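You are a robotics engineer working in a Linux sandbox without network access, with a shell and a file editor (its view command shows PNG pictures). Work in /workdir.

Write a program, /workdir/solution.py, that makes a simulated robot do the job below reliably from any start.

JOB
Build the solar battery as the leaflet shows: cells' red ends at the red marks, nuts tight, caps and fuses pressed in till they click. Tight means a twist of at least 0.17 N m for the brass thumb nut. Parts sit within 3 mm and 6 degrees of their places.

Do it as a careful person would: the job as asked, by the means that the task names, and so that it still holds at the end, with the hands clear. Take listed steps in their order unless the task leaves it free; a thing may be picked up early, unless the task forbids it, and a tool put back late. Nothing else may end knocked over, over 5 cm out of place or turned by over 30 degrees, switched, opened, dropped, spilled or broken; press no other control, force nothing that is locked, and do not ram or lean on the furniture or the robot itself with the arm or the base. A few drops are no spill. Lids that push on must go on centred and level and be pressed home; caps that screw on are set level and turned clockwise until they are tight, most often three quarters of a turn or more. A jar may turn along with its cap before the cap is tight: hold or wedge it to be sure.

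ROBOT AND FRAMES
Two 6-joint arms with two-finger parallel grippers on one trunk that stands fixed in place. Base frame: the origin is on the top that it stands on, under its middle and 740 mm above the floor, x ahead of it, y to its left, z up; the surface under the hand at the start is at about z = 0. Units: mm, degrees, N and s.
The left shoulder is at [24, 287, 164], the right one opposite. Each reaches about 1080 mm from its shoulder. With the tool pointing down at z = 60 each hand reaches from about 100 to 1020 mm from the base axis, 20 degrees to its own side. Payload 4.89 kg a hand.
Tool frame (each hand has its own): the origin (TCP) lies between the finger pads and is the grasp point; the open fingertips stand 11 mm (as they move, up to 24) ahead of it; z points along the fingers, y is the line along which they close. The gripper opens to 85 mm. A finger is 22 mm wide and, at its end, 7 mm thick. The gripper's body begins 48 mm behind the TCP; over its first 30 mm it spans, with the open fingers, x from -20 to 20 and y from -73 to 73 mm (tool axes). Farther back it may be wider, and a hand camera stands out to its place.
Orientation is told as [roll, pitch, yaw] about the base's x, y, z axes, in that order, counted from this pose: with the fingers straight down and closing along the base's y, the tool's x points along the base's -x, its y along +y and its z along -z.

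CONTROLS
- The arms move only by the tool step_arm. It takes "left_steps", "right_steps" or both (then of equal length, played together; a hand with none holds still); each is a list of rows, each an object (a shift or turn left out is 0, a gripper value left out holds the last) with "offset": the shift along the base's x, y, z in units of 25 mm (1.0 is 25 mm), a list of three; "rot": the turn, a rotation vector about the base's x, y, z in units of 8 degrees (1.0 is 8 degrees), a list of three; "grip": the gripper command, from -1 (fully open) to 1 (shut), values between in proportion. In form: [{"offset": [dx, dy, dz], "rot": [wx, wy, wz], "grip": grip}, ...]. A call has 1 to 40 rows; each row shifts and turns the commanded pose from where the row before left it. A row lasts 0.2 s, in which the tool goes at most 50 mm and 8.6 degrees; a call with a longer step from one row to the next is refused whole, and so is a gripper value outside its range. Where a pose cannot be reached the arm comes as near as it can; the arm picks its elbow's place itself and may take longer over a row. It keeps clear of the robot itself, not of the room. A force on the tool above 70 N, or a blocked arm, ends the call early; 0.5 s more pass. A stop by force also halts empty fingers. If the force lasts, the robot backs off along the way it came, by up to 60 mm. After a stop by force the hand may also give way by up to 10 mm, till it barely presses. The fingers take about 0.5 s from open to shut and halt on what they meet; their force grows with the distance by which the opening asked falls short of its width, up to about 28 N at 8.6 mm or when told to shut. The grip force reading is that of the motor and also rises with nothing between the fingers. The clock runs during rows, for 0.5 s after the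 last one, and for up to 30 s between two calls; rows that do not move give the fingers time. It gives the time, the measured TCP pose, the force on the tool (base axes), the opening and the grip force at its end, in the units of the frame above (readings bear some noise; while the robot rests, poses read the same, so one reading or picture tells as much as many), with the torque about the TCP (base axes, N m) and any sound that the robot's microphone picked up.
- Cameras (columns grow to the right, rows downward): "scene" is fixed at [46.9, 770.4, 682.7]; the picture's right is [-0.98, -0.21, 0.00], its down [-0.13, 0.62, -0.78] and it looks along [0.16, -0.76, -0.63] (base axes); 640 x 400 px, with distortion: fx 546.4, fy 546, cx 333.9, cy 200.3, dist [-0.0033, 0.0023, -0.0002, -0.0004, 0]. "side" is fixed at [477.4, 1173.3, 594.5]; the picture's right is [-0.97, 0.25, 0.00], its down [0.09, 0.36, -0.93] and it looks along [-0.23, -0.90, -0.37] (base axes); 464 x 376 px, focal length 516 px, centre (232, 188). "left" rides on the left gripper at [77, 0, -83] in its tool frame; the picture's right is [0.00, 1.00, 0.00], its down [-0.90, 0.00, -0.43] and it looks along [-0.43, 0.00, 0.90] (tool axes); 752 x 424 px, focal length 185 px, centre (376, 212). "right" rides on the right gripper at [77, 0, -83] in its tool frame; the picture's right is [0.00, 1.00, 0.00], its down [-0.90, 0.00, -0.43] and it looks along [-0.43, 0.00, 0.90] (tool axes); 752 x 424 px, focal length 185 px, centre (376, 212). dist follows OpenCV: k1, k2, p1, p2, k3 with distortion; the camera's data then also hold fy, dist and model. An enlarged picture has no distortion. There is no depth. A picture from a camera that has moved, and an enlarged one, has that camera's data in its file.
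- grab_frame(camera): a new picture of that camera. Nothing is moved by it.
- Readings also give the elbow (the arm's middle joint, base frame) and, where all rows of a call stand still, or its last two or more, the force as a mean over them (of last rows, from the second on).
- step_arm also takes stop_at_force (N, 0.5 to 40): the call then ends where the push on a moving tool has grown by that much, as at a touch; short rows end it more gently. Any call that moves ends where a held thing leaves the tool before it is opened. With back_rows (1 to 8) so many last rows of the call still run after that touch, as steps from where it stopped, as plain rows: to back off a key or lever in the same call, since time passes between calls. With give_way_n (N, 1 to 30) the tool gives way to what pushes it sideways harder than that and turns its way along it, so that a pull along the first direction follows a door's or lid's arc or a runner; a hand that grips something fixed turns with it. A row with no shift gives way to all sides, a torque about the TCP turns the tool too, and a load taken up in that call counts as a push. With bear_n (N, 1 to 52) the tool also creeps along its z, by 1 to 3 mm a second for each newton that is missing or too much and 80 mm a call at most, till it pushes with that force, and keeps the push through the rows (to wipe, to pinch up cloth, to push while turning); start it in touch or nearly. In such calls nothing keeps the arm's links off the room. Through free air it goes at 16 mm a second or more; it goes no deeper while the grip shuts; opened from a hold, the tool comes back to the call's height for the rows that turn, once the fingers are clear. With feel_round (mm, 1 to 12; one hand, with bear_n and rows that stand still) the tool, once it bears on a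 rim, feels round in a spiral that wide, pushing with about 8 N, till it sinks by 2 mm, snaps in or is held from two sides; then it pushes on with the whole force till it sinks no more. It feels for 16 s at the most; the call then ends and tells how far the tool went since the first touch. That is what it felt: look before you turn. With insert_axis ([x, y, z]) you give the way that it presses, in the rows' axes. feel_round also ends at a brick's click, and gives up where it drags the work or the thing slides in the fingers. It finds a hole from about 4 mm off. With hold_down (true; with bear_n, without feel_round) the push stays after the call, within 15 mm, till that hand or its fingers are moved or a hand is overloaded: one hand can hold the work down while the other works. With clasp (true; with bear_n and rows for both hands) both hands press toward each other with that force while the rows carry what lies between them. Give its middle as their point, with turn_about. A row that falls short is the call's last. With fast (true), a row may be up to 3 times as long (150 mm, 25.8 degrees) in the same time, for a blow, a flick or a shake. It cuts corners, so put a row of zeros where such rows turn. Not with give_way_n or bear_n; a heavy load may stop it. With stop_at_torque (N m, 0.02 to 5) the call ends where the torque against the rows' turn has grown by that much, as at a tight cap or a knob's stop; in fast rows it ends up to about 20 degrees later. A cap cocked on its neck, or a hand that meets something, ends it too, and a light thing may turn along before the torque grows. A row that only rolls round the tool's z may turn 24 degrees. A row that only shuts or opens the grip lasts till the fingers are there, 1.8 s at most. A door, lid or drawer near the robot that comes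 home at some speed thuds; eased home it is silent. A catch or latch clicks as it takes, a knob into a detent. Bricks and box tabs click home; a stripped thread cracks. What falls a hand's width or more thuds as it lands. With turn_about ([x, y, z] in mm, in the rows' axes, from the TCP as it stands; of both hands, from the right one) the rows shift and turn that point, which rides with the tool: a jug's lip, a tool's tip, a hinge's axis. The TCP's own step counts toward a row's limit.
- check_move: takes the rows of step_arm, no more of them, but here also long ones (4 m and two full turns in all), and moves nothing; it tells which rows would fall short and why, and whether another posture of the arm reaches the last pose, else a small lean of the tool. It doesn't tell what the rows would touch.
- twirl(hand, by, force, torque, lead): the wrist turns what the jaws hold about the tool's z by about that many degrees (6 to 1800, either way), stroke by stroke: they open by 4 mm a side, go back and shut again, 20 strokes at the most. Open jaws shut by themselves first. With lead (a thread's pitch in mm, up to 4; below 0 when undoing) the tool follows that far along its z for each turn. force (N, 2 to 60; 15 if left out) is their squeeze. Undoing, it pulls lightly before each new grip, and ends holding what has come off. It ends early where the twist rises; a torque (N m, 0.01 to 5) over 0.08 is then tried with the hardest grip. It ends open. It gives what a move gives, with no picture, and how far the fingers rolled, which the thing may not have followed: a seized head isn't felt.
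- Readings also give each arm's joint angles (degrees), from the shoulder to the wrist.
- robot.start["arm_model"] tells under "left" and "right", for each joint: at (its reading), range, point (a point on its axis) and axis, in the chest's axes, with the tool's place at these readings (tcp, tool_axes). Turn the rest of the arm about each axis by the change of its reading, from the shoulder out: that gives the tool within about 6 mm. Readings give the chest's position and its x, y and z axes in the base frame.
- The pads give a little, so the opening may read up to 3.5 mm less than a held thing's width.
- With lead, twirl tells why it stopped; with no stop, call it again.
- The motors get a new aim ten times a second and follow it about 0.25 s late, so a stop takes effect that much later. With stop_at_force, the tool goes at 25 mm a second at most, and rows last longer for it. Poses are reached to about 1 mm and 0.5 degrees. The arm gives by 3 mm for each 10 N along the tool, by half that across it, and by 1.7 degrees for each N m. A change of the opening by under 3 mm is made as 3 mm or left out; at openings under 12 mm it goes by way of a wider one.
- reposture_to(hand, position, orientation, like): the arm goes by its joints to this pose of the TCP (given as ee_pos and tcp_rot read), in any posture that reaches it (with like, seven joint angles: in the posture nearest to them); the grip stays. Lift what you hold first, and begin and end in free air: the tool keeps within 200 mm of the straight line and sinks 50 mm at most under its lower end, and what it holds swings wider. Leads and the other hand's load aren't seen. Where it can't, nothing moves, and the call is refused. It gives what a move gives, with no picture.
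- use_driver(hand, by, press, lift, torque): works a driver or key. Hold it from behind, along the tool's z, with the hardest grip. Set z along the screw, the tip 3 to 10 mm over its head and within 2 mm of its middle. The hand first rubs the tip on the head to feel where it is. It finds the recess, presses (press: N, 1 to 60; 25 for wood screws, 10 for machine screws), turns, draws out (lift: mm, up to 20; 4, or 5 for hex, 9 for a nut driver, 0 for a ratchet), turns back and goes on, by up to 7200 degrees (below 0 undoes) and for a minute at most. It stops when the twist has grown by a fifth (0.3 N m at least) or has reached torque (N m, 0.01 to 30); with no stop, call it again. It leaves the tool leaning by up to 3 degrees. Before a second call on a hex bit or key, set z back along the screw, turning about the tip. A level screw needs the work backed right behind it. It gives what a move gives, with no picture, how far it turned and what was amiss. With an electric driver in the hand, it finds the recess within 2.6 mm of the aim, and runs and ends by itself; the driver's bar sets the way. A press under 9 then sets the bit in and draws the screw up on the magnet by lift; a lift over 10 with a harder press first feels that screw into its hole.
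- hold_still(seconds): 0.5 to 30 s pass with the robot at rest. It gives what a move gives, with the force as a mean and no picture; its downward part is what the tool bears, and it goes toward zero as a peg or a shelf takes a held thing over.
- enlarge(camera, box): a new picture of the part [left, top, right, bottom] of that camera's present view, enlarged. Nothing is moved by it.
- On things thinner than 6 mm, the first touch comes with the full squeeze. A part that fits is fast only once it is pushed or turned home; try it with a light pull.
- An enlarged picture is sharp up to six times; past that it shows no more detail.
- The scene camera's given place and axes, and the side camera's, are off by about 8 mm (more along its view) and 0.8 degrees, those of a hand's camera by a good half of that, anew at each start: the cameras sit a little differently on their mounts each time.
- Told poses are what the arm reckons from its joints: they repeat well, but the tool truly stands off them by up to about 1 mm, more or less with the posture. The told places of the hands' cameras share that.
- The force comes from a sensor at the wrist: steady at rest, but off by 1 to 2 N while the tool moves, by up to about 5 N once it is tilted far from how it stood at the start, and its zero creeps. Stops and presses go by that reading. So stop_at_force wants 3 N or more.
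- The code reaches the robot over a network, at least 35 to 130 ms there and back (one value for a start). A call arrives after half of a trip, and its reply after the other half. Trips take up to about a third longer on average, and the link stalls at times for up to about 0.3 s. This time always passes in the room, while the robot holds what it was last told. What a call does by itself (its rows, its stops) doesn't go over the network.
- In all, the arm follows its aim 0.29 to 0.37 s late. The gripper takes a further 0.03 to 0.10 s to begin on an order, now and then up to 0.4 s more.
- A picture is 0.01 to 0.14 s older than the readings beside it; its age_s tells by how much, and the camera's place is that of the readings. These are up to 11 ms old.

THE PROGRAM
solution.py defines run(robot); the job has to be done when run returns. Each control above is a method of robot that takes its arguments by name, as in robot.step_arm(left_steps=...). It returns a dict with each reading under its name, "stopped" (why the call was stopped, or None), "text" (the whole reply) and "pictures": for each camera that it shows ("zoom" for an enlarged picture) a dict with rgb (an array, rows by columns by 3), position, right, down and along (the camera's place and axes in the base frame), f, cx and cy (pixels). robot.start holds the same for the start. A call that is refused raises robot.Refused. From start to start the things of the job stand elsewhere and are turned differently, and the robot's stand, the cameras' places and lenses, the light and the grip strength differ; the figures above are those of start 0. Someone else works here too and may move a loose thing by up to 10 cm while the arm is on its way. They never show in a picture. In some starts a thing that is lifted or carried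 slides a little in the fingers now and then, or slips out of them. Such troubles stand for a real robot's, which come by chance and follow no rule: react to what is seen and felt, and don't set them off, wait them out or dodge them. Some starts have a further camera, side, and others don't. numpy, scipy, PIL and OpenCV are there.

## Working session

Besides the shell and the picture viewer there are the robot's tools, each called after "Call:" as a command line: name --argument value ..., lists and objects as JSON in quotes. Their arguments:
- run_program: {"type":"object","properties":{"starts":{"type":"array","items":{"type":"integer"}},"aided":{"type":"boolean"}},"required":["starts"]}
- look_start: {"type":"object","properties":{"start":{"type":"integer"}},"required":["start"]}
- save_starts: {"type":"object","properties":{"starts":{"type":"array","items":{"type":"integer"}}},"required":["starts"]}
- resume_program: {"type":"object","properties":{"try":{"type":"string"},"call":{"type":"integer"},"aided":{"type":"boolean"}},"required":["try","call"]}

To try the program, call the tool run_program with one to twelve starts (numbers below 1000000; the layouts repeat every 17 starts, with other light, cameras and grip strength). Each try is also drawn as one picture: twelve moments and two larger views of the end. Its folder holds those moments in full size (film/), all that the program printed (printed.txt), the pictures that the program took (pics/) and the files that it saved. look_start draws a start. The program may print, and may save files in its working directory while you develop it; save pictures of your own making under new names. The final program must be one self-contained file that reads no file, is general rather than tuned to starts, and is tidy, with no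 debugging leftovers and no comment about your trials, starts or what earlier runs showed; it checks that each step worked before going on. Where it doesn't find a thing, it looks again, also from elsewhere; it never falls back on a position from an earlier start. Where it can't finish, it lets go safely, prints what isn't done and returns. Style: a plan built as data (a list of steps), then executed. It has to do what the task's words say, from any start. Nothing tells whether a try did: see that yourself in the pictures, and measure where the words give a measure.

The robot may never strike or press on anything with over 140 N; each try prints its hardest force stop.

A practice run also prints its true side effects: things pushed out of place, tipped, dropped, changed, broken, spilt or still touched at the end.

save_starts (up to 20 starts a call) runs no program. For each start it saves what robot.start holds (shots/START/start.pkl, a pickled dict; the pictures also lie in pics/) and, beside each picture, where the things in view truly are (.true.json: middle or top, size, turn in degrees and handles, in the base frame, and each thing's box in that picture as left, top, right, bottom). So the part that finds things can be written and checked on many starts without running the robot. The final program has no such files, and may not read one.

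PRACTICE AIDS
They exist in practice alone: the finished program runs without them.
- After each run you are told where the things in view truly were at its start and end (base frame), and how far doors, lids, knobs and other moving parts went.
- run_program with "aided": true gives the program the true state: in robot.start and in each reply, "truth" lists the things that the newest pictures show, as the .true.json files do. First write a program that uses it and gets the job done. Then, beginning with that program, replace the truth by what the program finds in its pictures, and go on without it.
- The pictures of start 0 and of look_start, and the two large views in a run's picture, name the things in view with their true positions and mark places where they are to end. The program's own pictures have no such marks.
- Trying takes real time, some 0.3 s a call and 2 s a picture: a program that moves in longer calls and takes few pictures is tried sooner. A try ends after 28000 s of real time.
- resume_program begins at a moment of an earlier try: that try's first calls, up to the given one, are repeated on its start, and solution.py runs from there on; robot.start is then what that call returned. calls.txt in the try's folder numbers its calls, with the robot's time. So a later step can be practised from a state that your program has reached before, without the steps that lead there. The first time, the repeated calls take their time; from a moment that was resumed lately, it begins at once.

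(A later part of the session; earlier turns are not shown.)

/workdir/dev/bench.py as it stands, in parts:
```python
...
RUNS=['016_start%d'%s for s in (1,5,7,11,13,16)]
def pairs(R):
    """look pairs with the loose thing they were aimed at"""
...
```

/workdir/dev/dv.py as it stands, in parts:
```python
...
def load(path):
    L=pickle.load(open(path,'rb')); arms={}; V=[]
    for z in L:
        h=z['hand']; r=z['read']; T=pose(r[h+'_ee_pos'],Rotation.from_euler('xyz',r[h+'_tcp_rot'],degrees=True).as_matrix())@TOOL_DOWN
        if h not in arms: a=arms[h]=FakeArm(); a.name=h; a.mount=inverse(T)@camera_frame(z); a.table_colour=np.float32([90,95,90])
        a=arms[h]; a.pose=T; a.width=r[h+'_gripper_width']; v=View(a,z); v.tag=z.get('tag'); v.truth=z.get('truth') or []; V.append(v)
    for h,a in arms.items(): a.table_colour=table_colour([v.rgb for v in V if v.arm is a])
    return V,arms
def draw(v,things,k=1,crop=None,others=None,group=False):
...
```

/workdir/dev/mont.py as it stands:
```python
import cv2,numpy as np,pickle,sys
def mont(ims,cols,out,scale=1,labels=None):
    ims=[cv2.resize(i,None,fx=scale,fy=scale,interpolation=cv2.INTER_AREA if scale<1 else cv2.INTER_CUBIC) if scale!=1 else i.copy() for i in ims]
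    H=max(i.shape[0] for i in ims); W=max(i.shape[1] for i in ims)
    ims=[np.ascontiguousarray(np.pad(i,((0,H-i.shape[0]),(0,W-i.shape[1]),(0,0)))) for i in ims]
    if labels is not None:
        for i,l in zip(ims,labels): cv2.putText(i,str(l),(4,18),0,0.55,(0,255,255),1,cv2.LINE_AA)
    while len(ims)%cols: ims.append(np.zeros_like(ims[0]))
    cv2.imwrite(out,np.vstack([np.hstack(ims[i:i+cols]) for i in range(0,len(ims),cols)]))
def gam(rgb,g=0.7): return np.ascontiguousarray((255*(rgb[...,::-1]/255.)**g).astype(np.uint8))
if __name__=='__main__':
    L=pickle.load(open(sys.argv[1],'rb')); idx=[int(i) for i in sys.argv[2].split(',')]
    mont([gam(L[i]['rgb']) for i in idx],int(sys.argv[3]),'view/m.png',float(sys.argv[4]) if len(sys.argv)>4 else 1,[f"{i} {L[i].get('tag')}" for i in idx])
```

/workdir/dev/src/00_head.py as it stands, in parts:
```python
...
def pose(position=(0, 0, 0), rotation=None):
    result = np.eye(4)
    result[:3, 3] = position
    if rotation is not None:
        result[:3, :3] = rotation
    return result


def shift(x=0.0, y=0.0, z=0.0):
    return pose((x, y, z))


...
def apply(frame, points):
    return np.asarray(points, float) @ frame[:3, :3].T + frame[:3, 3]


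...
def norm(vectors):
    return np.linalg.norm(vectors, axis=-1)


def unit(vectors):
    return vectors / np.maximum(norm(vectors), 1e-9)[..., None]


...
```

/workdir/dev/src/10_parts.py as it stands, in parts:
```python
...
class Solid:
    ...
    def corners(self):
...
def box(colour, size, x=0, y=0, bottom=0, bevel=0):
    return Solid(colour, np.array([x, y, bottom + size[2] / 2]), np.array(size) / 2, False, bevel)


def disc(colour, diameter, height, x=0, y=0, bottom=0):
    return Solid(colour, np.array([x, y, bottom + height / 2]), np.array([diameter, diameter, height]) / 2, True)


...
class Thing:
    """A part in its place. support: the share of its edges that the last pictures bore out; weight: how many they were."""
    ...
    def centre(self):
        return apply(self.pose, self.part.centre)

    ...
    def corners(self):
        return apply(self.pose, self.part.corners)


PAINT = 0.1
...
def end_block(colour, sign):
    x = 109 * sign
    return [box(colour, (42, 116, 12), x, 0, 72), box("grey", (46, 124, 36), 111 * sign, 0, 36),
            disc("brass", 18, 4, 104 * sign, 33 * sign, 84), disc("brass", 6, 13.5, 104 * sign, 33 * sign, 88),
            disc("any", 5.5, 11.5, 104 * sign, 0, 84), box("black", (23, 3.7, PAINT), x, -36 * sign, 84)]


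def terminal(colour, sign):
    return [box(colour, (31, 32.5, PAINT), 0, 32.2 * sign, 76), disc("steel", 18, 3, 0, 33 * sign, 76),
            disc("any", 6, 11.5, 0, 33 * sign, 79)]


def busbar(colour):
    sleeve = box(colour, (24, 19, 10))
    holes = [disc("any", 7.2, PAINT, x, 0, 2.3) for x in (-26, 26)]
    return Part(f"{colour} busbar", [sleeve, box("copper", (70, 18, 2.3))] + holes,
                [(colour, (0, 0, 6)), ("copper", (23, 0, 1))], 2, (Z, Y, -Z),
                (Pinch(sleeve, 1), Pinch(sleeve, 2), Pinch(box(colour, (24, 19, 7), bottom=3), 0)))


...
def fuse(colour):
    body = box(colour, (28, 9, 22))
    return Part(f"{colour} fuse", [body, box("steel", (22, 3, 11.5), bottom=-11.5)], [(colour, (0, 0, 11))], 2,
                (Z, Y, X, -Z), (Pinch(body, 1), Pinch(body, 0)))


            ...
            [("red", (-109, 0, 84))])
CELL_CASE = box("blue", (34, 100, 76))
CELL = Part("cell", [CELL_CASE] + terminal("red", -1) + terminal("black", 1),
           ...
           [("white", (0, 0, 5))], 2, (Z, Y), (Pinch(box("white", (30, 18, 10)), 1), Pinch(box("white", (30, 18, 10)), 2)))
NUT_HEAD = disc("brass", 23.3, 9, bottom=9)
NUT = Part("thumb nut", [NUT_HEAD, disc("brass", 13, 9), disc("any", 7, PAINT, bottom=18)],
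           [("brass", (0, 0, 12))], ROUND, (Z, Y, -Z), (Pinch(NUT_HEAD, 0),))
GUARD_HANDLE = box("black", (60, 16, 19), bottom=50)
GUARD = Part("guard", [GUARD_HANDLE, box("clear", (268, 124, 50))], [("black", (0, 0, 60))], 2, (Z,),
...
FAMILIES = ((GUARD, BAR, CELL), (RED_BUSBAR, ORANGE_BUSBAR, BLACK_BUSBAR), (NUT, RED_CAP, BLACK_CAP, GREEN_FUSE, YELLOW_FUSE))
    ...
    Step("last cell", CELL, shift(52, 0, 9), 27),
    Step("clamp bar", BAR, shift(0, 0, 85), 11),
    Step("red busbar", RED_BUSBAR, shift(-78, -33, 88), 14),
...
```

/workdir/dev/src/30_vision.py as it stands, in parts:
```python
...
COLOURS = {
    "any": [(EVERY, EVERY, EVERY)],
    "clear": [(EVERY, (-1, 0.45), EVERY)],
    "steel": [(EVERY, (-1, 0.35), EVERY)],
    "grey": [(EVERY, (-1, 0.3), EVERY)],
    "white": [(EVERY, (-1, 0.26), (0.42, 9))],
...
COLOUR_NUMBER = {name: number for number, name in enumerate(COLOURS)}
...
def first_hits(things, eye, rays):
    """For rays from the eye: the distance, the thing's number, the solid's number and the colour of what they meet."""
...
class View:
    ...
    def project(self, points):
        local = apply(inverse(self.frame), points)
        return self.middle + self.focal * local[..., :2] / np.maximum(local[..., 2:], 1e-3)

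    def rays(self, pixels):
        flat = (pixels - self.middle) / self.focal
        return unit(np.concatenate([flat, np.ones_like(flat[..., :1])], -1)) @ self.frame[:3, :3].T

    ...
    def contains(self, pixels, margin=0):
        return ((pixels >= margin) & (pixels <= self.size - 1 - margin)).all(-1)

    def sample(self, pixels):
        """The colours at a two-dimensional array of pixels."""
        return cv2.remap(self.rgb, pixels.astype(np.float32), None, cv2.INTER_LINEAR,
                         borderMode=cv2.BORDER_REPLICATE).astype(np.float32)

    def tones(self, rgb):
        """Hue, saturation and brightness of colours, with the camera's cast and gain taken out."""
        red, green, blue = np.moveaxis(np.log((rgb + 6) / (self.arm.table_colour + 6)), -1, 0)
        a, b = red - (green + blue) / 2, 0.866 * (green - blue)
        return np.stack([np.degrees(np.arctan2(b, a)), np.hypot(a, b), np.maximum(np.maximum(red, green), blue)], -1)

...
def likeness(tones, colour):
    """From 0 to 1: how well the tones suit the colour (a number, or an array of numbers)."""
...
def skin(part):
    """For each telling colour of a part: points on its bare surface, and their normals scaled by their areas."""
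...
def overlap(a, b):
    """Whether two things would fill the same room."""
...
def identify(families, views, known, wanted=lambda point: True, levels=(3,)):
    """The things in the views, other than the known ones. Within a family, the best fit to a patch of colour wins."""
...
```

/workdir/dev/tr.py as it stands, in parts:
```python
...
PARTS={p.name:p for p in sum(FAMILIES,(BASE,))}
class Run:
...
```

```bash
cd /workdir; ls dev dev/src; cat dev/mk.sh dev/st.sh dev/trace.py dev/tr.py dev/bench.py dev/ba.py; ls runs 2>/dev/null | tail; ls
```

```text
dev:
ba.py
bench.py
collect.py
d12.npy
d12r.npy
dv.py
e1.py
e2.py
e3.py
e4.py
e5.py
fitself.py
g1.py
g2.py
g3.py
g4.py
geo.py
mk.sh
mont.py
scan.py
src
st.sh
surv1.py
t1.py
t2.py
t3.py
t4.py
t5.py
t6.py
t7.py
t8.py
t9.py
tr.py
trace.py
xlib.py

dev/src:
00_head.py
10_parts.py
20_arm.py
30_vision.py
40_room.py
50_bench.py
60_job.py
#!/bin/sh
# mk.sh [N steps]: dev build with tracer
cd /workdir; cat dev/src/*.py dev/trace.py > solution.py; [ -n "$1" ] && echo "DEV_STEPS=$1" >> solution.py; python3 -m py_compile solution.py
#!/bin/sh
# st.sh RUN [from-pattern] : trace without calls/survey lists
grep -v '^\[[^]]*\]      ' /workdir/runs/$1/trace.txt | grep -v '^   \|attempt done True\|! attempt' | sed -n "/${2:-c0}/,\$p" | cut -c1-${3:-190}


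# ================================================================ dev tracer (not part of the final program)
import pickle, time, traceback, os
_T = {'views': [], 'events': [], 'calls': 0, 't0': time.time(), 'job': None}
_log = open('trace.txt', 'w')
def P(*a, out=False):
    line = ' '.join(np.array2string(np.round(x, 1), separator=',', suppress_small=True).replace(' ', '') if isinstance(x, np.ndarray) else f'{x:.2f}' if isinstance(x, (float, np.floating)) else str(x) for x in a)
    _log.write(f"[c{_T['calls']} v{len(_T['views'])}] {line}\n"); _log.flush()
    if out: print(f"[c{_T['calls']}] " + line)
def D(t): return f"{t.part.name}({t.centre[0]:.1f},{t.centre[1]:.1f},{t.centre[2]:.1f} t{t.tilt:.0f} y{np.degrees(np.arctan2(t.pose[1,0],t.pose[0,0])):.0f} q{t.support:.2f})"
def _world():
    j = _T['job']
    return dict(base=j.base and j.base.pose, mounted=[(s.label, t.part.name, t.pose) for s, t in j.mounted.items()], loose=[(t.part.name, t.pose, t.support) for t in j.loose],
                mounts={a.name: a.mount for a in j.arms}, colours={a.name: a.table_colour for a in j.arms}, shunned=list(j.shunned),
                fixtures=[(t.part.name, [(s.colour, s.centre, s.half) for s in t.part.solids], t.pose) for t in j.table.fixtures] if j.table else [], sides=j.room.sides, span=j.span,
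                calls=_T['calls'], nviews=len(_T['views']))
def _dump(): pickle.dump({k: _T[k] for k in ('views', 'events')}, open('trace.pkl', 'wb'))
def _wrap(cls, name, after=None, before=None):
    f = getattr(cls, name)
    def g(self, *a, **k):
        if before: before(self, *a, **k)
        t = time.process_time()
        try: r = f(self, *a, **k)
        except Trouble as e:
            P('  !', name, e); raise
        finally:
            if cls is not Arm: _T['events'].append((name, _world()))
        if after: after(self, r, time.process_time() - t, *a, **k)
        return r
    setattr(cls, name, g)
_view_init = View.__init__
def _vi(self, arm, picture):
    _view_init(self, arm, picture); _T['calls'] += 1
    _T['views'].append(dict(call=_T['calls'], hand=arm.name, tool=self.tool, width=arm.width, f=picture['f'], cx=picture['cx'], cy=picture['cy'], world=_world(), by=traceback.extract_stack()[-3].name,
                            told=inverse(arm.pose) @ camera_frame(picture)))
View.__init__ = _vi
def _called(arm, r, t, control, **k):
    _T['calls'] += 1; r = arm.reply; n = arm.name
    extra = [l[:110].replace('the force on the tool changed by as much as was asked', 'FORCE')[:90] for l in r['text'].split('\n') if not l.startswith(('left_', 'right_', 'chest', 'clock', 'left joints', 'right joints'))]
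    opts = {a: b for a, b in k.items() if not a.endswith('steps') and a not in ('insert_axis', 'hand')}
    P('    ', n[0], control[:5], len(k.get(n + '_steps', [])), opts or '', np.array(r[n + '_ee_pos']), np.array(r[n + '_tcp_rot']), 'F', np.array(r[n + '_ft_force']), 'w', r[n + '_gripper_width'], *extra)
_wrap(Arm, 'call', _called)
_wrap(Job, 'survey', lambda j, r, t: P('survey', f'cpu{t:.0f}', D(j.base), 'back', j.table.back, len(j.table.fixtures), '\n   ' + '\n   '.join(D(x) for x in j.loose)))
_wrap(Job, 'calibrate', lambda j, r, t, a: P('calibrate', a.name, a.calibrated, step_between([v for v in _T['views'] if v['hand'] == a.name][0]['told'], a.mount) * 1, D(j.base)))
_wrap(Job, 'attempt', lambda j, r, t, s: (P('attempt done', r, f'cpu{t:.0f}'), _dump()), lambda j, s: (P('==', s.label), _dump()))
_wrap(Job, 'inspect', lambda j, r, t, th, *a: P('  inspect', D(th), '->', D(r[0]), f'cpu{t:.1f}'))
_wrap(Job, 'choose', lambda j, r, t, s, th: P('  choose', r.arm.name, 'cost', r.cost, 'staged' * r.staged, 'lean', float(leans(th.pose @ r.grip)), float(leans(r.target @ r.grip)), 'open', r.opening, 'to', r.target[:3, 3], f'cpu{t:.1f}'))
_wrap(Job, 'pick', lambda j, r, t, th, c, v: P('  picked', D(th), 'w', c.arm.width))
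def _pre_line(j, s, th, c): _T['grip'], _T['base'] = c.grip, j.base.pose
_wrap(Job, 'line_up', lambda j, r, t, s, th, c: P('  line_up base', step_between(_T['base'], j.base.pose), j.base.support, 'inhand', step_between(inverse(_T['grip']), inverse(c.grip)), th.support, 'tool', r[:3, 3]), _pre_line)
_wrap(Job, 'check', lambda j, r, t, s, th, a: P('  check', r, th.support, 'base', step_between(_T['base'], j.base.pose), j.base.support), lambda j, *a: _T.update(base=j.base.pose))
_run, _init = run, Job.__init__
def _ji(self, robot): _T['job'] = self; _init(self, robot)
Job.__init__ = _ji
def run(robot):
    if 'DEV_STEPS' in globals(): del PLAN[DEV_STEPS:]
    try: _run(robot)
    except BaseException:
        P(traceback.format_exc()[-1500:], out=True)
    finally:
        _dump(); import resource
        P('real', round(time.time() - _T['t0']), 'cpu', round(time.process_time()), 'MB', resource.getrusage(resource.RUSAGE_SELF).ru_maxrss // 1024, 'robot', max(a.reply['clock'] for a in _T['job'].arms), out=True)
"""load traces: R=Run('014_start0'); R.view(i); R.world(i) -> assembly, loose"""
from dv import *
PARTS={p.name:p for p in sum(FAMILIES,(BASE,))}
class Run:
    def __init__(s,name):
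        s.dir='/workdir/runs/'+name; d=pickle.load(open(s.dir+'/trace.pkl','rb')); s.V,s.E=d['views'],d['events']
        s.files=sorted(glob.glob(s.dir+'/pics/*_zoom.png'),key=lambda f:int(f.split('/')[-1].split('_')[0]))[-len(s.V):]
        w=s.E[-1][1]; s.arms={}
        for h in('left','right'): a=s.arms[h]=FakeArm(); a.name=h; a.mount=w['mounts'][h]; a.table_colour=w['colours'][h]
    def view(s,i):
        d=s.V[i]; a=s.arms[d['hand']]; a.pose=d['tool']; a.width=d['width']
        v=View(a,dict(rgb=np.ascontiguousarray(cv2.imread(s.files[i])[...,::-1]),f=d['f'],cx=d['cx'],cy=d['cy'])); v.by=d['by']; return v
    def things(s,w):
        A=([Thing(BASE,w['base'])] if w['base'] is not None else [])+[Thing(PARTS[n],p) for _,n,p in w['mounted']]
        return A,[Thing(PARTS[n],p,q) for n,p,q in w['loose']]
    def before(s,i): return s.things(s.V[i]['world'])
    def after(s,i):
        return s.things(next((w for n,w in s.E if w['nviews']>i),s.E[-1][1]))
def show(R,idx,cols=2,k=1,over=True,out='/workdir/view/m.png',scale=1):
    ims=[]
    for i in idx:
        v=R.view(i); A,L=R.after(i); ims.append(draw(v,A+L if over else [],k))
    mont(ims,cols,out,scale,[f'{i} {R.V[i]["by"]} {R.V[i]["hand"]}' for i in idx])
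if __name__=='__main__':
    a=sys.argv; show(Run(a[1]),[int(i) for i in a[2].split(',')],int(a[3]),1,len(a)<6,scale=float(a[4]) if len(a)>4 else 1)
from tr import *
RUNS=['016_start%d'%s for s in (1,5,7,11,13,16)]
def pairs(R):
    """look pairs with the loose thing they were aimed at"""
    i=0
    while i<len(R.V)-1:
        if R.V[i]['by']=='look' and R.V[i+1]['by']=='look':
            V=[R.view(i),R.view(i+1)]; A,L=R.before(i)
            t=min(L,key=lambda t:sum(norm(v.project(t.centre)-v.size/2) for v in V))
            yield i,V,t,A,[x for x in L if x is not t]; i+=2
        else: i+=1
"""bundle adjustment of a part's dimensions: ba.py PARTNAME[,PARTNAME..]"""
from bench import *
def adjust(inst,parts,free=None,rounds=4,prior=1.0,bevel=()):
    ns=len(parts[0].solids); S0=np.array([np.r_[s.centre,s.half,s.bevel] for s in parts[0].solids])
    for it in range(rounds):
        H=np.zeros((7*ns,7*ns)); g=np.zeros(7*ns); sup=[]
        for t,V,O,play in inst:
            fit([t],V,O,play,(1.5,1)); sup.append(t.support); Js=[];Jp=[];W=[]
            for o in outlines_of([t],V,O):
                o.measure(t.pose,1.3 if it<2 else 1); m,pts,pl=o.misses(t.pose); rows,w=o.equations(t.pose,0.6 if it<2 else .35); wt=np.linalg.norm(rows[:,:3],axis=1)
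                n=pl@t.pose[:3,:3]; J=np.zeros((len(m),ns,7))
                for k,(ow,q) in enumerate(zip(o.owners[:,1],o.points)):
                    s=t.part.solids[ow]; u=np.clip((q-s.centre)/s.half,-1,1); J[k,ow,:3]=n[k]; J[k,ow,3:6]=n[k]*u
                    if s.round: J[k,ow,3]=J[k,ow,3]+J[k,ow,4]; J[k,ow,4]=0
                    if s.half[2]<PAINT: J[k,ow,5]=0
                    J[k,ow,6]=o.inward[k]@pl[k] if ow in bevel else 0
                Js.append(J.reshape(len(m),-1)*wt[:,None]); Jp.append(rows[:,:6]); W.append(w)
            if not Js: continue
            Js,Jp,W=np.vstack(Js),np.vstack(Jp),np.concatenate(W); Pp=np.linalg.inv(Jp.T@Jp+np.diag(1/np.array(play,float)**2)); C=Js.T@Jp
            H+=Js.T@Js-C@Pp@C.T; g+=Js.T@W-C@Pp@Jp.T@W
        S=np.array([np.r_[s.centre,s.half,s.bevel] for s in parts[0].solids]); sig=np.full((ns,7),float(prior)); sig[:,6]=2
        sig[:,:2]=np.where(S0[:,:2]==0,1e-3,prior); Pn=np.diag(1/sig.ravel()**2)
        d=np.linalg.solve(H+Pn,g+Pn@(S0-S).ravel()).reshape(ns,7); err=np.sqrt(np.diag(np.linalg.inv(H+Pn))).reshape(ns,7)
        for p in parts:
            for s,r in zip(p.solids,S+d):
                s.centre[:]=r[:3]; s.half[:]=r[3:6]; s.bevel=max(r[6],0)
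                if s.round: s.half[1]=s.half[0]
        print('support',np.round(np.percentile(sup,[0,25,50,100]),2),end='; ')
    print(len(inst))
    for s,e in zip(parts[0].solids,err): print(f'  {s.colour:7} size {np.round(2*s.half,1)} xy {s.centre[:2].round(1)} z {s.centre[2]-s.half[2]:.1f}..{s.centre[2]+s.half[2]:.1f} bevel {s.bevel:.1f} err {e[2:6].round(1)}')
def levelled(t,z=None):
    up=max(np.array(t.part.rests)@t.pose[:3,:3].T,key=lambda e:e[2]); t.pose=shift(*t.centre)@turn(unit(np.cross(up,Z)),angle_between(up,Z))@shift(*-t.centre)@t.pose
    if z is not None: t.pose=shift(z=z-t.corners[:,2].min())@t.pose
if __name__=='__main__':
    for arg in sys.argv[1:]:
        parts=[p for n,p in PARTS.items() if arg in n and not(arg=='bar' and 'bus' in n)]; inst=[]
        for p in parts:
            for s in p.solids: s.centre=s.centre.astype(float); s.half=s.half.astype(float)
        for n in RUNS+(['014_start0','015_start0','015_start3','015_start12'] if arg=='cell' else []):
            R=Run(n)
            if arg=='base':
                for h in('left','right'): inst.append((R.after(30)[0][0],[R.view(i) for i,v in enumerate(R.V) if v['by']=='calibrate' and v['hand']==h],[],(2,2,.2,.1,.1,2)))
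                continue
            for i,V,t,A,L in pairs(R):
                if t.part not in parts or t.centre[2]>53 or t.centre[0]>530: continue
                r=identify([[t.part]],V,A+[x for x in L if not overlap(x,t)],lambda p:norm((p-t.centre)[:2])<t.part.radius+18)
                if not r or r[0].support<.5: print('miss',n,i,end='; '); continue
                t=r[0]; lv=t.tilt<2; z=min((0,6),key=lambda z:abs(z-t.corners[:,2].min()))
                if 'fuse' in arg: inst.append((t,V,A+L,(2,2,2,3,3,3)))
                elif lv: levelled(t,z); inst.append((t,V,A+L,(2,2,.4,.05,.05,2)))
        print(arg); adjust(inst,parts,bevel={'cell':(0,),'busbar':(0,),'fuse':(0,1),'guard':(0,1),'base':(0,1,6,7,12),'bar':(0,)}.get(arg,()),prior=3 if arg in('fuse','guard') else 1,rounds=8 if arg in('fuse','guard') else 4)
014_start0
015_start0
015_start12
015_start3
016_start1
016_start11
016_start13
016_start16
016_start5
016_start7
__pycache__
dev
pics
runs
shots
solution.py
start0
view
```

```bash
cd /workdir; cat dev/dv.py; python3 - <<'E'
import json,glob
for f in sorted(glob.glob('shots/5/pics/*.true.json'))[:2]:
    d=json.load(open(f)); print(f)
    for t in (d if isinstance(d,list) else d.get('things',d)): print(str(t)[:200])
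E
```

```text
"""offline helpers: load logs as Views, overlays"""
import pickle,sys,glob,time,numpy as np,cv2
sys.path.insert(0,'/workdir/dev')
from mont import mont,gam
for f in sorted(glob.glob('/workdir/dev/src/*.py')): exec(compile(open(f).read(),f,'exec'))
class FakeArm: pass
def load(path):
    L=pickle.load(open(path,'rb')); arms={}; V=[]
    for z in L:
        h=z['hand']; r=z['read']; T=pose(r[h+'_ee_pos'],Rotation.from_euler('xyz',r[h+'_tcp_rot'],degrees=True).as_matrix())@TOOL_DOWN
        if h not in arms: a=arms[h]=FakeArm(); a.name=h; a.mount=inverse(T)@camera_frame(z); a.table_colour=np.float32([90,95,90])
        a=arms[h]; a.pose=T; a.width=r[h+'_gripper_width']; v=View(a,z); v.tag=z.get('tag'); v.truth=z.get('truth') or []; V.append(v)
    for h,a in arms.items(): a.table_colour=table_colour([v.rgb for v in V if v.arm is a])
    return V,arms
def draw(v,things,k=1,crop=None,others=None,group=False):
    im=gam(v.rgb); pts=[]
    for t in ([things] if group else [[t] for t in things]):
        o=Outline(v,t,[x for x in (others or things) if x not in t])
        if len(o.points): pts+=[(u,w) for u,w in zip(v.project(apply(t[0].pose,o.points)),o.weights)]
    off=np.zeros(2)
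    if crop is not None:
        c,r=crop; c=np.clip(v.project(c).astype(int),r,v.size-r); off=c-r; im=im[c[1]-r:c[1]+r,c[0]-r:c[0]+r]
    im=np.ascontiguousarray(cv2.resize(im,None,fx=k,fy=k,interpolation=cv2.INTER_CUBIC))
    for u,w in pts:
        u=(u-off+.5)*k-.5
        if abs(u).max()<3000: cv2.circle(im,(int(u[0]*16),int(u[1]*16)),14,(0,255,0) if w==1 else (255,255,0),-1,cv2.LINE_AA,4)
    return im
NAMES={'battery base':BASE,'blue battery cell':CELL,'red busbar':RED_BUSBAR,'orange busbar':ORANGE_BUSBAR,'black busbar':BLACK_BUSBAR,'white clamp bar':BAR,'clear terminal guard':GUARD,'brass thumb nut':NUT,'red post cap':RED_CAP,'black post cap':BLACK_CAP,'green fuse':GREEN_FUSE,'yellow fuse':YELLOW_FUSE}
def truth_things(items):
    d={(t['name'],tuple(np.round(np.array(t['centre'])/8))):t for t in items if t['name'] in NAMES}
    return [Thing(NAMES[t['name']],shift(*t['centre'])@turn(Z,t['yaw'])@shift(*-NAMES[t['name']].centre)) for t in d.values()]
shots/5/pics/000_left.true.json
{'name': 'battery base', 'centre': [399.0, 55.0, 51.0], 'size': [268.0, 124.0, 102.0], 'yaw': -91.0, 'tilt': 0, 'foot_top_z': [0.0, 102.0], 'box': [0, 0, 209, 31]}
{'name': 'blue battery cell', 'centre': [427.0, 433.0, 52.0], 'size': [34.0, 100.0, 91.0], 'yaw': 87.0, 'tilt': 0, 'foot_top_z': [6.0, 97.0], 'box': [361, 0, 394, 43]}
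{'name': 'blue battery cell', 'centre': [450.0, 345.0, 52.0], 'size': [34.0, 100.0, 91.0], 'yaw': -90.0, 'tilt': 0, 'foot_top_z': [6.0, 97.0], 'box': [281, 0, 331, 62]}
{'name': 'blue battery cell', 'centre': [450.0, 265.0, 52.0], 'size': [34.0, 100.0, 91.0], 'yaw': -90.0, 'tilt': 0, 'foot_top_z': [6.0, 97.0], 'box': [207, 0, 278, 63]}
{'name': 'red busbar', 'centre': [354.0, 259.0, 11.0], 'size': [70.0, 19.0, 10.0], 'yaw': -135.0, 'tilt': 0, 'foot_top_z': [6.0, 16.0]}
{'name': 'orange busbar', 'centre': [325.0, 435.0, 11.0], 'size': [70.0, 19.0, 10.0], 'yaw': 0.0, 'tilt': 0, 'foot_top_z': [6.0, 16.0]}
{'name': 'orange busbar', 'centre': [284.0, 140.0, 5.0], 'size': [70.0, 19.0, 10.0], 'yaw': -142.0, 'tilt': 0, 'foot_top_z': [0.0, 10.0]}
{'name': 'black busbar', 'centre': [325.0, 375.0, 11.0], 'size': [70.0, 19.0, 10.0], 'yaw': 0.0, 'tilt': 0, 'foot_top_z': [6.0, 16.0]}
{'name': 'white clamp bar', 'centre': [365.0, -215.0, 11.0], 'size': [226.0, 18.0, 10.0], 'yaw': 0.0, 'tilt': 0, 'foot_top_z': [6.0, 16.0]}
{'name': 'clear terminal guard', 'centre': [365.0, -325.0, 41.0], 'size': [268.0, 124.0, 69.0], 'yaw': 0.0, 'tilt': 0, 'foot_top_z': [6.0, 75.0]}
{'name': 'brass thumb nut', 'centre': [188.0, 458.0, 11.0], 'size': [24.0, 24.0, 18.0], 'yaw': 74.0, 'tilt': 90, 'foot_top_z': [-5.0, 27.0]}
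{'name': 'brass thumb nut', 'centre': [259.0, 393.0, 15.0], 'size': [24.0, 24.0, 18.0], 'yaw': 147.0, 'tilt': 0, 'foot_top_z': [6.0, 24.0]}
{'name': 'brass thumb nut', 'centre': [139.0, 240.0, 9.0], 'size': [24.0, 24.0, 18.0], 'yaw': 16.0, 'tilt': 0, 'foot_top_z': [0.0, 18.0]}
{'name': 'brass thumb nut', 'centre': [182.0, 193.0, 9.0], 'size': [24.0, 24.0, 18.0], 'yaw': -173.0, 'tilt': 0, 'foot_top_z': [0.0, 18.0]}
{'name': 'brass thumb nut', 'centre': [163.0, -127.0, 9.0], 'size': [24.0, 24.0, 18.0], 'yaw': 67.0, 'tilt': 0, 'foot_top_z': [0.0, 18.0]}
{'name': 'brass thumb nut', 'centre': [292.0, -160.0, 15.0], 'size': [24.0, 24.0, 18.0], 'yaw': 90.0, 'tilt': 0, 'foot_top_z': [6.0, 24.0]}
shots/5/pics/000_right.true.json
{'name': 'battery base', 'centre': [399.0, 55.0, 51.0], 'size': [268.0, 124.0, 102.0], 'yaw': -91.0, 'tilt': 0, 'foot_top_z': [0.0, 102.0], 'box': [401, 2, 640, 120]}
{'name': 'blue battery cell', 'centre': [427.0, 433.0, 52.0], 'size': [34.0, 100.0, 91.0], 'yaw': 87.0, 'tilt': 0, 'foot_top_z': [6.0, 97.0], 'box': [704, 52, 752, 129]}
{'name': 'blue battery cell', 'centre': [450.0, 345.0, 52.0], 'size': [34.0, 100.0, 91.0], 'yaw': -90.0, 'tilt': 0, 'foot_top_z': [6.0, 97.0], 'box': [641, 65, 747, 145]}
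{'name': 'blue battery cell', 'centre': [450.0, 265.0, 52.0], 'size': [34.0, 100.0, 91.0], 'yaw': -90.0, 'tilt': 0, 'foot_top_z': [6.0, 97.0], 'box': [572, 65, 684, 145]}
{'name': 'red busbar', 'centre': [354.0, 259.0, 11.0], 'size': [70.0, 19.0, 10.0], 'yaw': -135.0, 'tilt': 0, 'foot_top_z': [6.0, 16.0], 'box': [617, 28, 636, 67]}
{'name': 'orange busbar', 'centre': [325.0, 435.0, 11.0], 'size': [70.0, 19.0, 10.0], 'yaw': 0.0, 'tilt': 0, 'foot_top_z': [6.0, 16.0], 'box': [725, 4, 752, 46]}
{'name': 'orange busbar', 'centre': [284.0, 140.0, 5.0], 'size': [70.0, 19.0, 10.0], 'yaw': -142.0, 'tilt': 0, 'foot_top_z': [0.0, 10.0], 'box': [555, 0, 573, 13]}
{'name': 'black busbar', 'centre': [325.0, 375.0, 11.0], 'size': [70.0, 19.0, 10.0], 'yaw': 0.0, 'tilt': 0, 'foot_top_z': [6.0, 16.0], 'box': [686, 0, 732, 47]}
{'name': 'white clamp bar', 'centre': [365.0, -215.0, 11.0], 'size': [226.0, 18.0, 10.0], 'yaw': 0.0, 'tilt': 0, 'foot_top_z': [6.0, 16.0], 'box': [307, 0, 333, 130]}
{'name': 'clear terminal guard', 'centre': [365.0, -325.0, 41.0], 'size': [268.0, 124.0, 69.0], 'yaw': 0.0, 'tilt': 0, 'foot_top_z': [6.0, 75.0], 'box': [175, 0, 304, 144]}
{'name': 'brass thumb nut', 'centre': [188.0, 458.0, 11.0], 'size': [24.0, 24.0, 18.0], 'yaw': 74.0, 'tilt': 90, 'foot_top_z': [-5.0, 27.0]}
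{'name': 'brass thumb nut', 'centre': [259.0, 393.0, 15.0], 'size': [24.0, 24.0, 18.0], 'yaw': 147.0, 'tilt': 0, 'foot_top_z': [6.0, 24.0]}
{'name': 'brass thumb nut', 'centre': [139.0, 240.0, 9.0], 'size': [24.0, 24.0, 18.0], 'yaw': 16.0, 'tilt': 0, 'foot_top_z': [0.0, 18.0]}
{'name': 'brass thumb nut', 'centre': [182.0, 193.0, 9.0], 'size': [24.0, 24.0, 18.0], 'yaw': -173.0, 'tilt': 0, 'foot_top_z': [0.0, 18.0]}
{'name': 'brass thumb nut', 'centre': [163.0, -127.0, 9.0], 'size': [24.0, 24.0, 18.0], 'yaw': 67.0, 'tilt': 0, 'foot_top_z': [0.0, 18.0]}
{'name': 'brass thumb nut', 'centre': [292.0, -160.0, 15.0], 'size': [24.0, 24.0, 18.0], 'yaw': 90.0, 'tilt': 0, 'foot_top_z': [6.0, 24.0]}
```

```bash
cd /workdir; python3 - <<'E'
import json,glob,collections
c=collections.defaultdict(list)
for s in range(17):
    seen=set()
    for f in sorted(glob.glob(f'shots/{s}/pics/*.true.json')):
        d=json.load(open(f))
        for t in (d if isinstance(d,list) else d.get('things',d)):
            k=(t['name'],tuple(t['centre']))
            if k in seen: continue
            seen.add(k); c[t['name']].append((s,tuple(t['size']),t['tilt'],tuple(t['foot_top_z']),tuple(t['centre'])))
for n,l in c.items():
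    print(n,len(l),collections.Counter(x[1] for x in l).most_common(2), collections.Counter(x[2] for x in l))
    if 'fuse' in n or 'cap' in n: print('   ',[(x[0],x[2],x[3]) for x in l])
E
```

```text
battery base 17 [((268.0, 124.0, 102.0), 17)] Counter({0: 17})
blue battery cell 51 [((34.0, 100.0, 91.0), 51)] Counter({0: 51})
red busbar 17 [((70.0, 19.0, 10.0), 17)] Counter({0: 17})
orange busbar 34 [((70.0, 19.0, 10.0), 34)] Counter({0: 34})
black busbar 17 [((70.0, 19.0, 10.0), 17)] Counter({0: 17})
white clamp bar 17 [((226.0, 18.0, 10.0), 17)] Counter({0: 17})
clear terminal guard 17 [((268.0, 124.0, 69.0), 17)] Counter({0: 17})
brass thumb nut 101 [((24.0, 24.0, 18.0), 101)] Counter({0: 90, 9: 3, 90: 3, 8: 3, 7: 2})
red post cap 1 [((20.0, 20.0, 20.0), 1)] Counter({0: 1})
    [(13, 0, (6.0, 26.0))]
```

```bash
cd /workdir; python3 - <<'E'
import pickle,glob
seen=set()
for f in sorted(glob.glob('runs/*/log.pkl')):
    try: L=pickle.load(open(f,'rb'))
    except Exception as e: continue
    for z in L:
        if not isinstance(z,dict): continue
        for t in z.get('truth') or []:
            if 'fuse' in t['name'] or 'cap' in t['name']:
                k=(f,t['name'],tuple(t['centre']))
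                if k not in seen: seen.add(k); print(f[5:-8],{a:b for a,b in t.items() if a!='box'})
E
```

```text
(no output)
```

```bash
cd /workdir/dev; cat > t10.py <<'E'
from bench import *
ims=[];lab=[]
for n in RUNS:
    R=Run(n)
    for i,V,t,A,L in pairs(R):
        if 'fuse' in t.part.name:
            for v in V[:]:
                ims.append(draw(v,[],1.0,(t.centre,100))); lab.append(f'{n[9:]} {i}')
mont(ims,8,'/workdir/view/m.png',1,lab)
E
python3 t10.py
```

```text
(no output)
```

View /workdir/view/m.png

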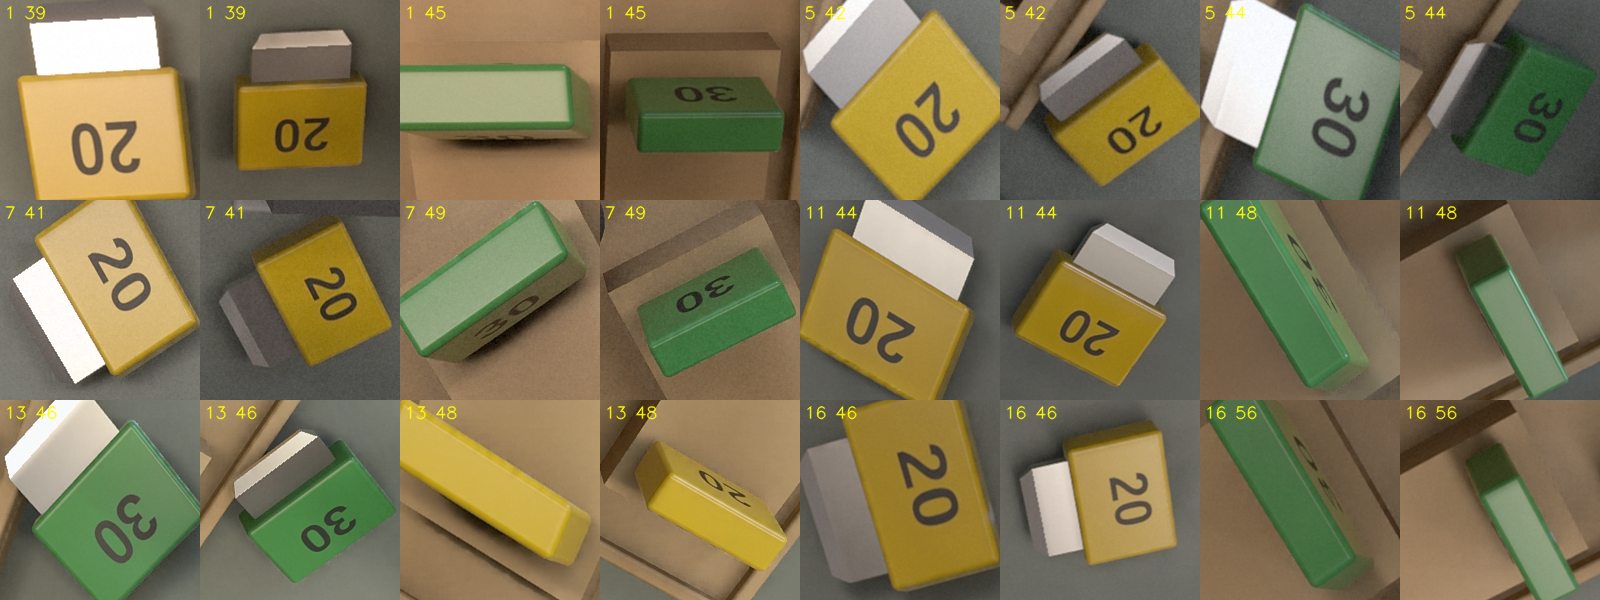

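```bash
cd /workdir/dev; python3 - <<'E'
import re
p='src/10_parts.py'; s=open(p).read()
s=s.replace('''    return [box(colour, (31, 32.5, PAINT), 0, 32.2 * sign, 76), disc("steel", 18, 3, 0, 33 * sign, 76),
            disc("any", 6, 11.5, 0, 33 * sign, 79)]''','''    return [box(colour, (31, 32.5, 0.8), 0, 32.2 * sign, 75.2), disc("steel", 18, 3, 0, 33 * sign, 76),
            disc("any", 5.8, 11.3, 0, 33 * sign, 79)]''')
s=s.replace('sleeve = box(colour, (24, 19, 10))','sleeve = box(colour, (24, 19, 10), bevel=2)')
s=s.replace('x, 0, 2.3) for x in (-26, 26)]','x, 0, 2.5) for x in (-26, 26)]').replace('(70, 18, 2.3)','(70, 18, 2.5)')
s=s.replace('body = box(colour, (28, 9, 22))','body = box(colour, (28, 9, 22), bevel=1.7)')
s=s.replace('CELL_CASE = box("blue", (34, 100, 76))','CELL_CASE = box("blue", (34, 100, 75.2), bevel=2)')
s=s.replace('disc("any", 5.5, 11.5, 104 * sign, 0, 84)','disc("any", 5, 11, 104 * sign, 0, 84)').replace('disc("brass", 6, 13.5, 104','disc("brass", 5.8, 13.3, 104')
s=s.replace('NUT_HEAD = disc("brass", 23.3, 9, bottom=9)','NUT_HEAD = disc("brass", 23.2, 8.5, bottom=9.5)').replace('disc("brass", 13, 9)','disc("brass", 13, 9.5)')
s=s.replace('GUARD_HANDLE = box("black", (60, 16, 19), bottom=50)','GUARD_HANDLE = box("black", (60, 16, 19), bottom=50, bevel=2.5)')
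s=s.replace('shift(0, 0, 85), 11)','shift(0, 0, 84), 11)')
open(p,'w').write(s)
E
cat > t11.py <<'E'
"""close-look benchmark: every pair -> identify as inspect would"""
from bench import *
res={}
for n in (sys.argv[1:] or RUNS):
    R=Run(n); t0=time.process_time()
    for i,V,t,A,L in pairs(R):
        fam=[f for f in FAMILIES if t.part in f]; c=t.centre
        r=identify(fam,V,A+L,lambda p:norm((p-c)[:2])<t.part.radius+18,tuple({3,max(3,round(t.corners[:,2].min()/10)*10)}))
        r=[e for e in r if not any(overlap(e,o) for o in L)]
        res[n,i]=[(e.part.name,e.pose,e.support) for e in r]
        D=lambda t:f"{t.part.name}({t.centre[0]:.0f},{t.centre[1]:.0f},{t.centre[2]:.1f} t{t.tilt:.0f} q{t.support:.2f})"
        if len(r)!=1 or r[0].part is not t.part or r[0].support<.6 or norm(r[0].centre-c)>5 or 2<r[0].tilt: print(n[9:],i,D(t),'->',*map(D,r))
    print('cpu',round(time.process_time()-t0))
pickle.dump(res,open('t11.pkl','wb'))
E
python3 t11.py
```

```text
1 39 yellow fuse(479,213,7.2 t90 q0.50) ->
cpu 11
5 24 thumb nut(189,458,8.6 t90 q0.57) -> thumb nut(188,458,10.2 t90 q0.73)
5 38 black cap(424,188,19.2 t90 q0.55) ->
5 42 yellow fuse(505,-115,3.7 t90 q0.55) -> yellow fuse(503,-114,9.8 t90 q0.64)
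5 44 green fuse(437,-119,7.9 t112 q0.67) -> green fuse(428,-116,12.9 t90 q0.52) black cap(434,-94,19.3 t180 q0.49)
5 58 black cap(430,-491,12.6 t90 q0.53) ->
cpu 10
7 37 thumb nut(190,414,9.3 t90 q0.66) -> thumb nut(190,415,10.6 t90 q0.72)
7 41 yellow fuse(496,146,3.2 t90 q0.59) ->
7 53 clamp bar(365,-15,10.2 t0 q0.78) -> clamp bar(366,-15,10.5 t0 q0.58)
cpu 10
11 24 thumb nut(188,383,8.3 t90 q0.64) -> thumb nut(188,382,10.6 t90 q0.74)
11 40 clamp bar(550,39,11.3 t90 q0.48) ->
11 42 red busbar(281,-4,6.3 t0 q0.73) -> red busbar(281,-5,5.3 t0 q0.88) black busbar(271,-52,7.4 t0 q0.49)
11 44 yellow fuse(501,-162,3.7 t90 q0.55) -> yellow fuse(501,-163,6.0 t90 q0.55)
11 56 clamp bar(363,-312,9.0 t84 q0.55) -> clamp bar(358,-316,11.6 t1 q0.48)
11 60 black cap(320,-509,13.0 t90 q0.50) ->
11 62 black cap(329,-560,13.0 t90 q0.49) ->
11 64 black cap(433,-605,12.9 t90 q0.48) ->
cpu 15
13 40 clamp bar(549,66,11.7 t90 q0.46) -> clamp bar(563,56,13.1 t90 q0.45)
13 46 green fuse(438,-216,8.3 t106 q0.70) -> green fuse(437,-216,10.4 t90 q0.63)
13 56 clamp bar(371,-315,11.9 t0 q0.48) -> clamp bar(364,-315,11.6 t2 q0.82)
cpu 12
16 42 clamp bar(544,28,12.1 t90 q0.49) ->
16 44 red cap(553,-100,23.9 t101 q0.53) ->
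16 46 yellow fuse(492,-165,6.0 t90 q0.55) ->
16 48 black cap(555,-211,20.6 t100 q0.48) ->
16 56 green fuse(449,-260,16.5 t0 q0.46) -> green fuse(448,-260,23.9 t0 q0.74)
cpu 12
```

```bash
cd /workdir/dev; cat > t12.py <<'E'
"""colour statistics of faces"""
from bench import *
import collections
res=pickle.load(open('t11.pkl','rb')); S=collections.defaultdict(list)
def collect(t,V,O):
    for v in V:
        for col,(p,nm) in skin(t.part).items():
            p=apply(t.pose,p); nm=nm@t.pose[:3,:3].T; r=unit(p-v.eye)
            d=first_hits([t]+O+[v.hand],v.eye,r)[0]; ok=(abs(d-norm(p-v.eye))<.5)&(np.sum(unit(nm)*-r,1)>.3)&v.contains(v.project(p),2)
            if ok.any():
                tn=v.tones(v.sample(v.project(p[ok])[None])[0]); k=np.random.permutation(len(tn))[:40]; S[col]+=list(tn[k])
for n in RUNS:
    R=Run(n)
    for i,V,t,A,L in pairs(R):
        for nm,p,q in res[n,i]:
            if q>.62: collect(Thing(PARTS[nm],p),V,A+L)
        if 'fuse' in t.part.name and not any(q>.62 for _,_,q in res[n,i]): collect(t,V,A+L)
        for v in V:
            px=np.random.rand(1,25,2)*v.size; ok=first_hits([t]+A+L+[v.hand],v.eye,v.rays(px[0]))[1]<0; S['table']+=list(v.tones(v.sample(px)[0])[ok])
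pickle.dump(dict(S),open('t12.pkl','wb'))
E
cat > t13.py <<'E'
from dv import *
S=pickle.load(open('t12.pkl','rb')); W,H=400,260; ims=[]
names=['table','red','orange','copper','brass','yellow','green','blue','black','white']
for c in names:
    t=np.array(S[c]); im=np.full((H,W,3),255,np.uint8)
    h0,h1=(-30,90) if c in('table','red','orange','copper','brass','yellow') else (-180,180); smax=2.6 if c not in('black','white') else .6
    X_=lambda h:int((h-h0)/(h1-h0)*W); Y_=lambda s:int(H-s/smax*H)
    for h in range(h0,h1,10 if h1==90 else 30): cv2.line(im,(X_(h),0),(X_(h),H),(225,)*3); cv2.putText(im,str(h),(X_(h),12),0,.3,(0,0,0))
    for s in np.arange(0,smax,.5 if smax>1 else .1): cv2.line(im,(0,Y_(s)),(W,Y_(s)),(225,)*3); cv2.putText(im,f'{s:.1f}',(0,Y_(s)),0,.3,(0,0,0))
    cm=cv2.applyColorMap(np.uint8(np.clip((t[:,2]+1)/2.4,0,1)*255)[:,None],cv2.COLORMAP_JET)[:,0]
    for (h,s,b),k in zip(t,cm): cv2.circle(im,(X_(h),Y_(s)),1,tuple(map(int,k)),-1)
    for r in COLOURS['wood' if c=='table' else c]: cv2.rectangle(im,(X_(max(r[0][0],-200)),Y_(min(r[1][1],3))),(X_(min(r[0][1],200)),Y_(max(r[1][0],0))),(0,0,0))
    cv2.putText(im,f'{c} {np.mean(likeness(t,COLOUR_NUMBER[c])):.2f}',(250,30),0,.5,(0,0,0)); ims.append(im)
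bar=cv2.applyColorMap(np.tile(np.uint8(np.linspace(0,255,W)),(H,1)),cv2.COLORMAP_JET)
for b in(-1,-.5,0,.5,1): cv2.putText(bar,str(b),(int((b+1)/2.4*W),30),0,.4,(0,0,0))
ims+=[bar,bar]
cv2.imwrite('/workdir/view/m.png',np.vstack([np.hstack(ims[i:i+4]) for i in(0,4,8)]))
E
python3 t12.py && python3 t13.py
```

```text
(no output)
```

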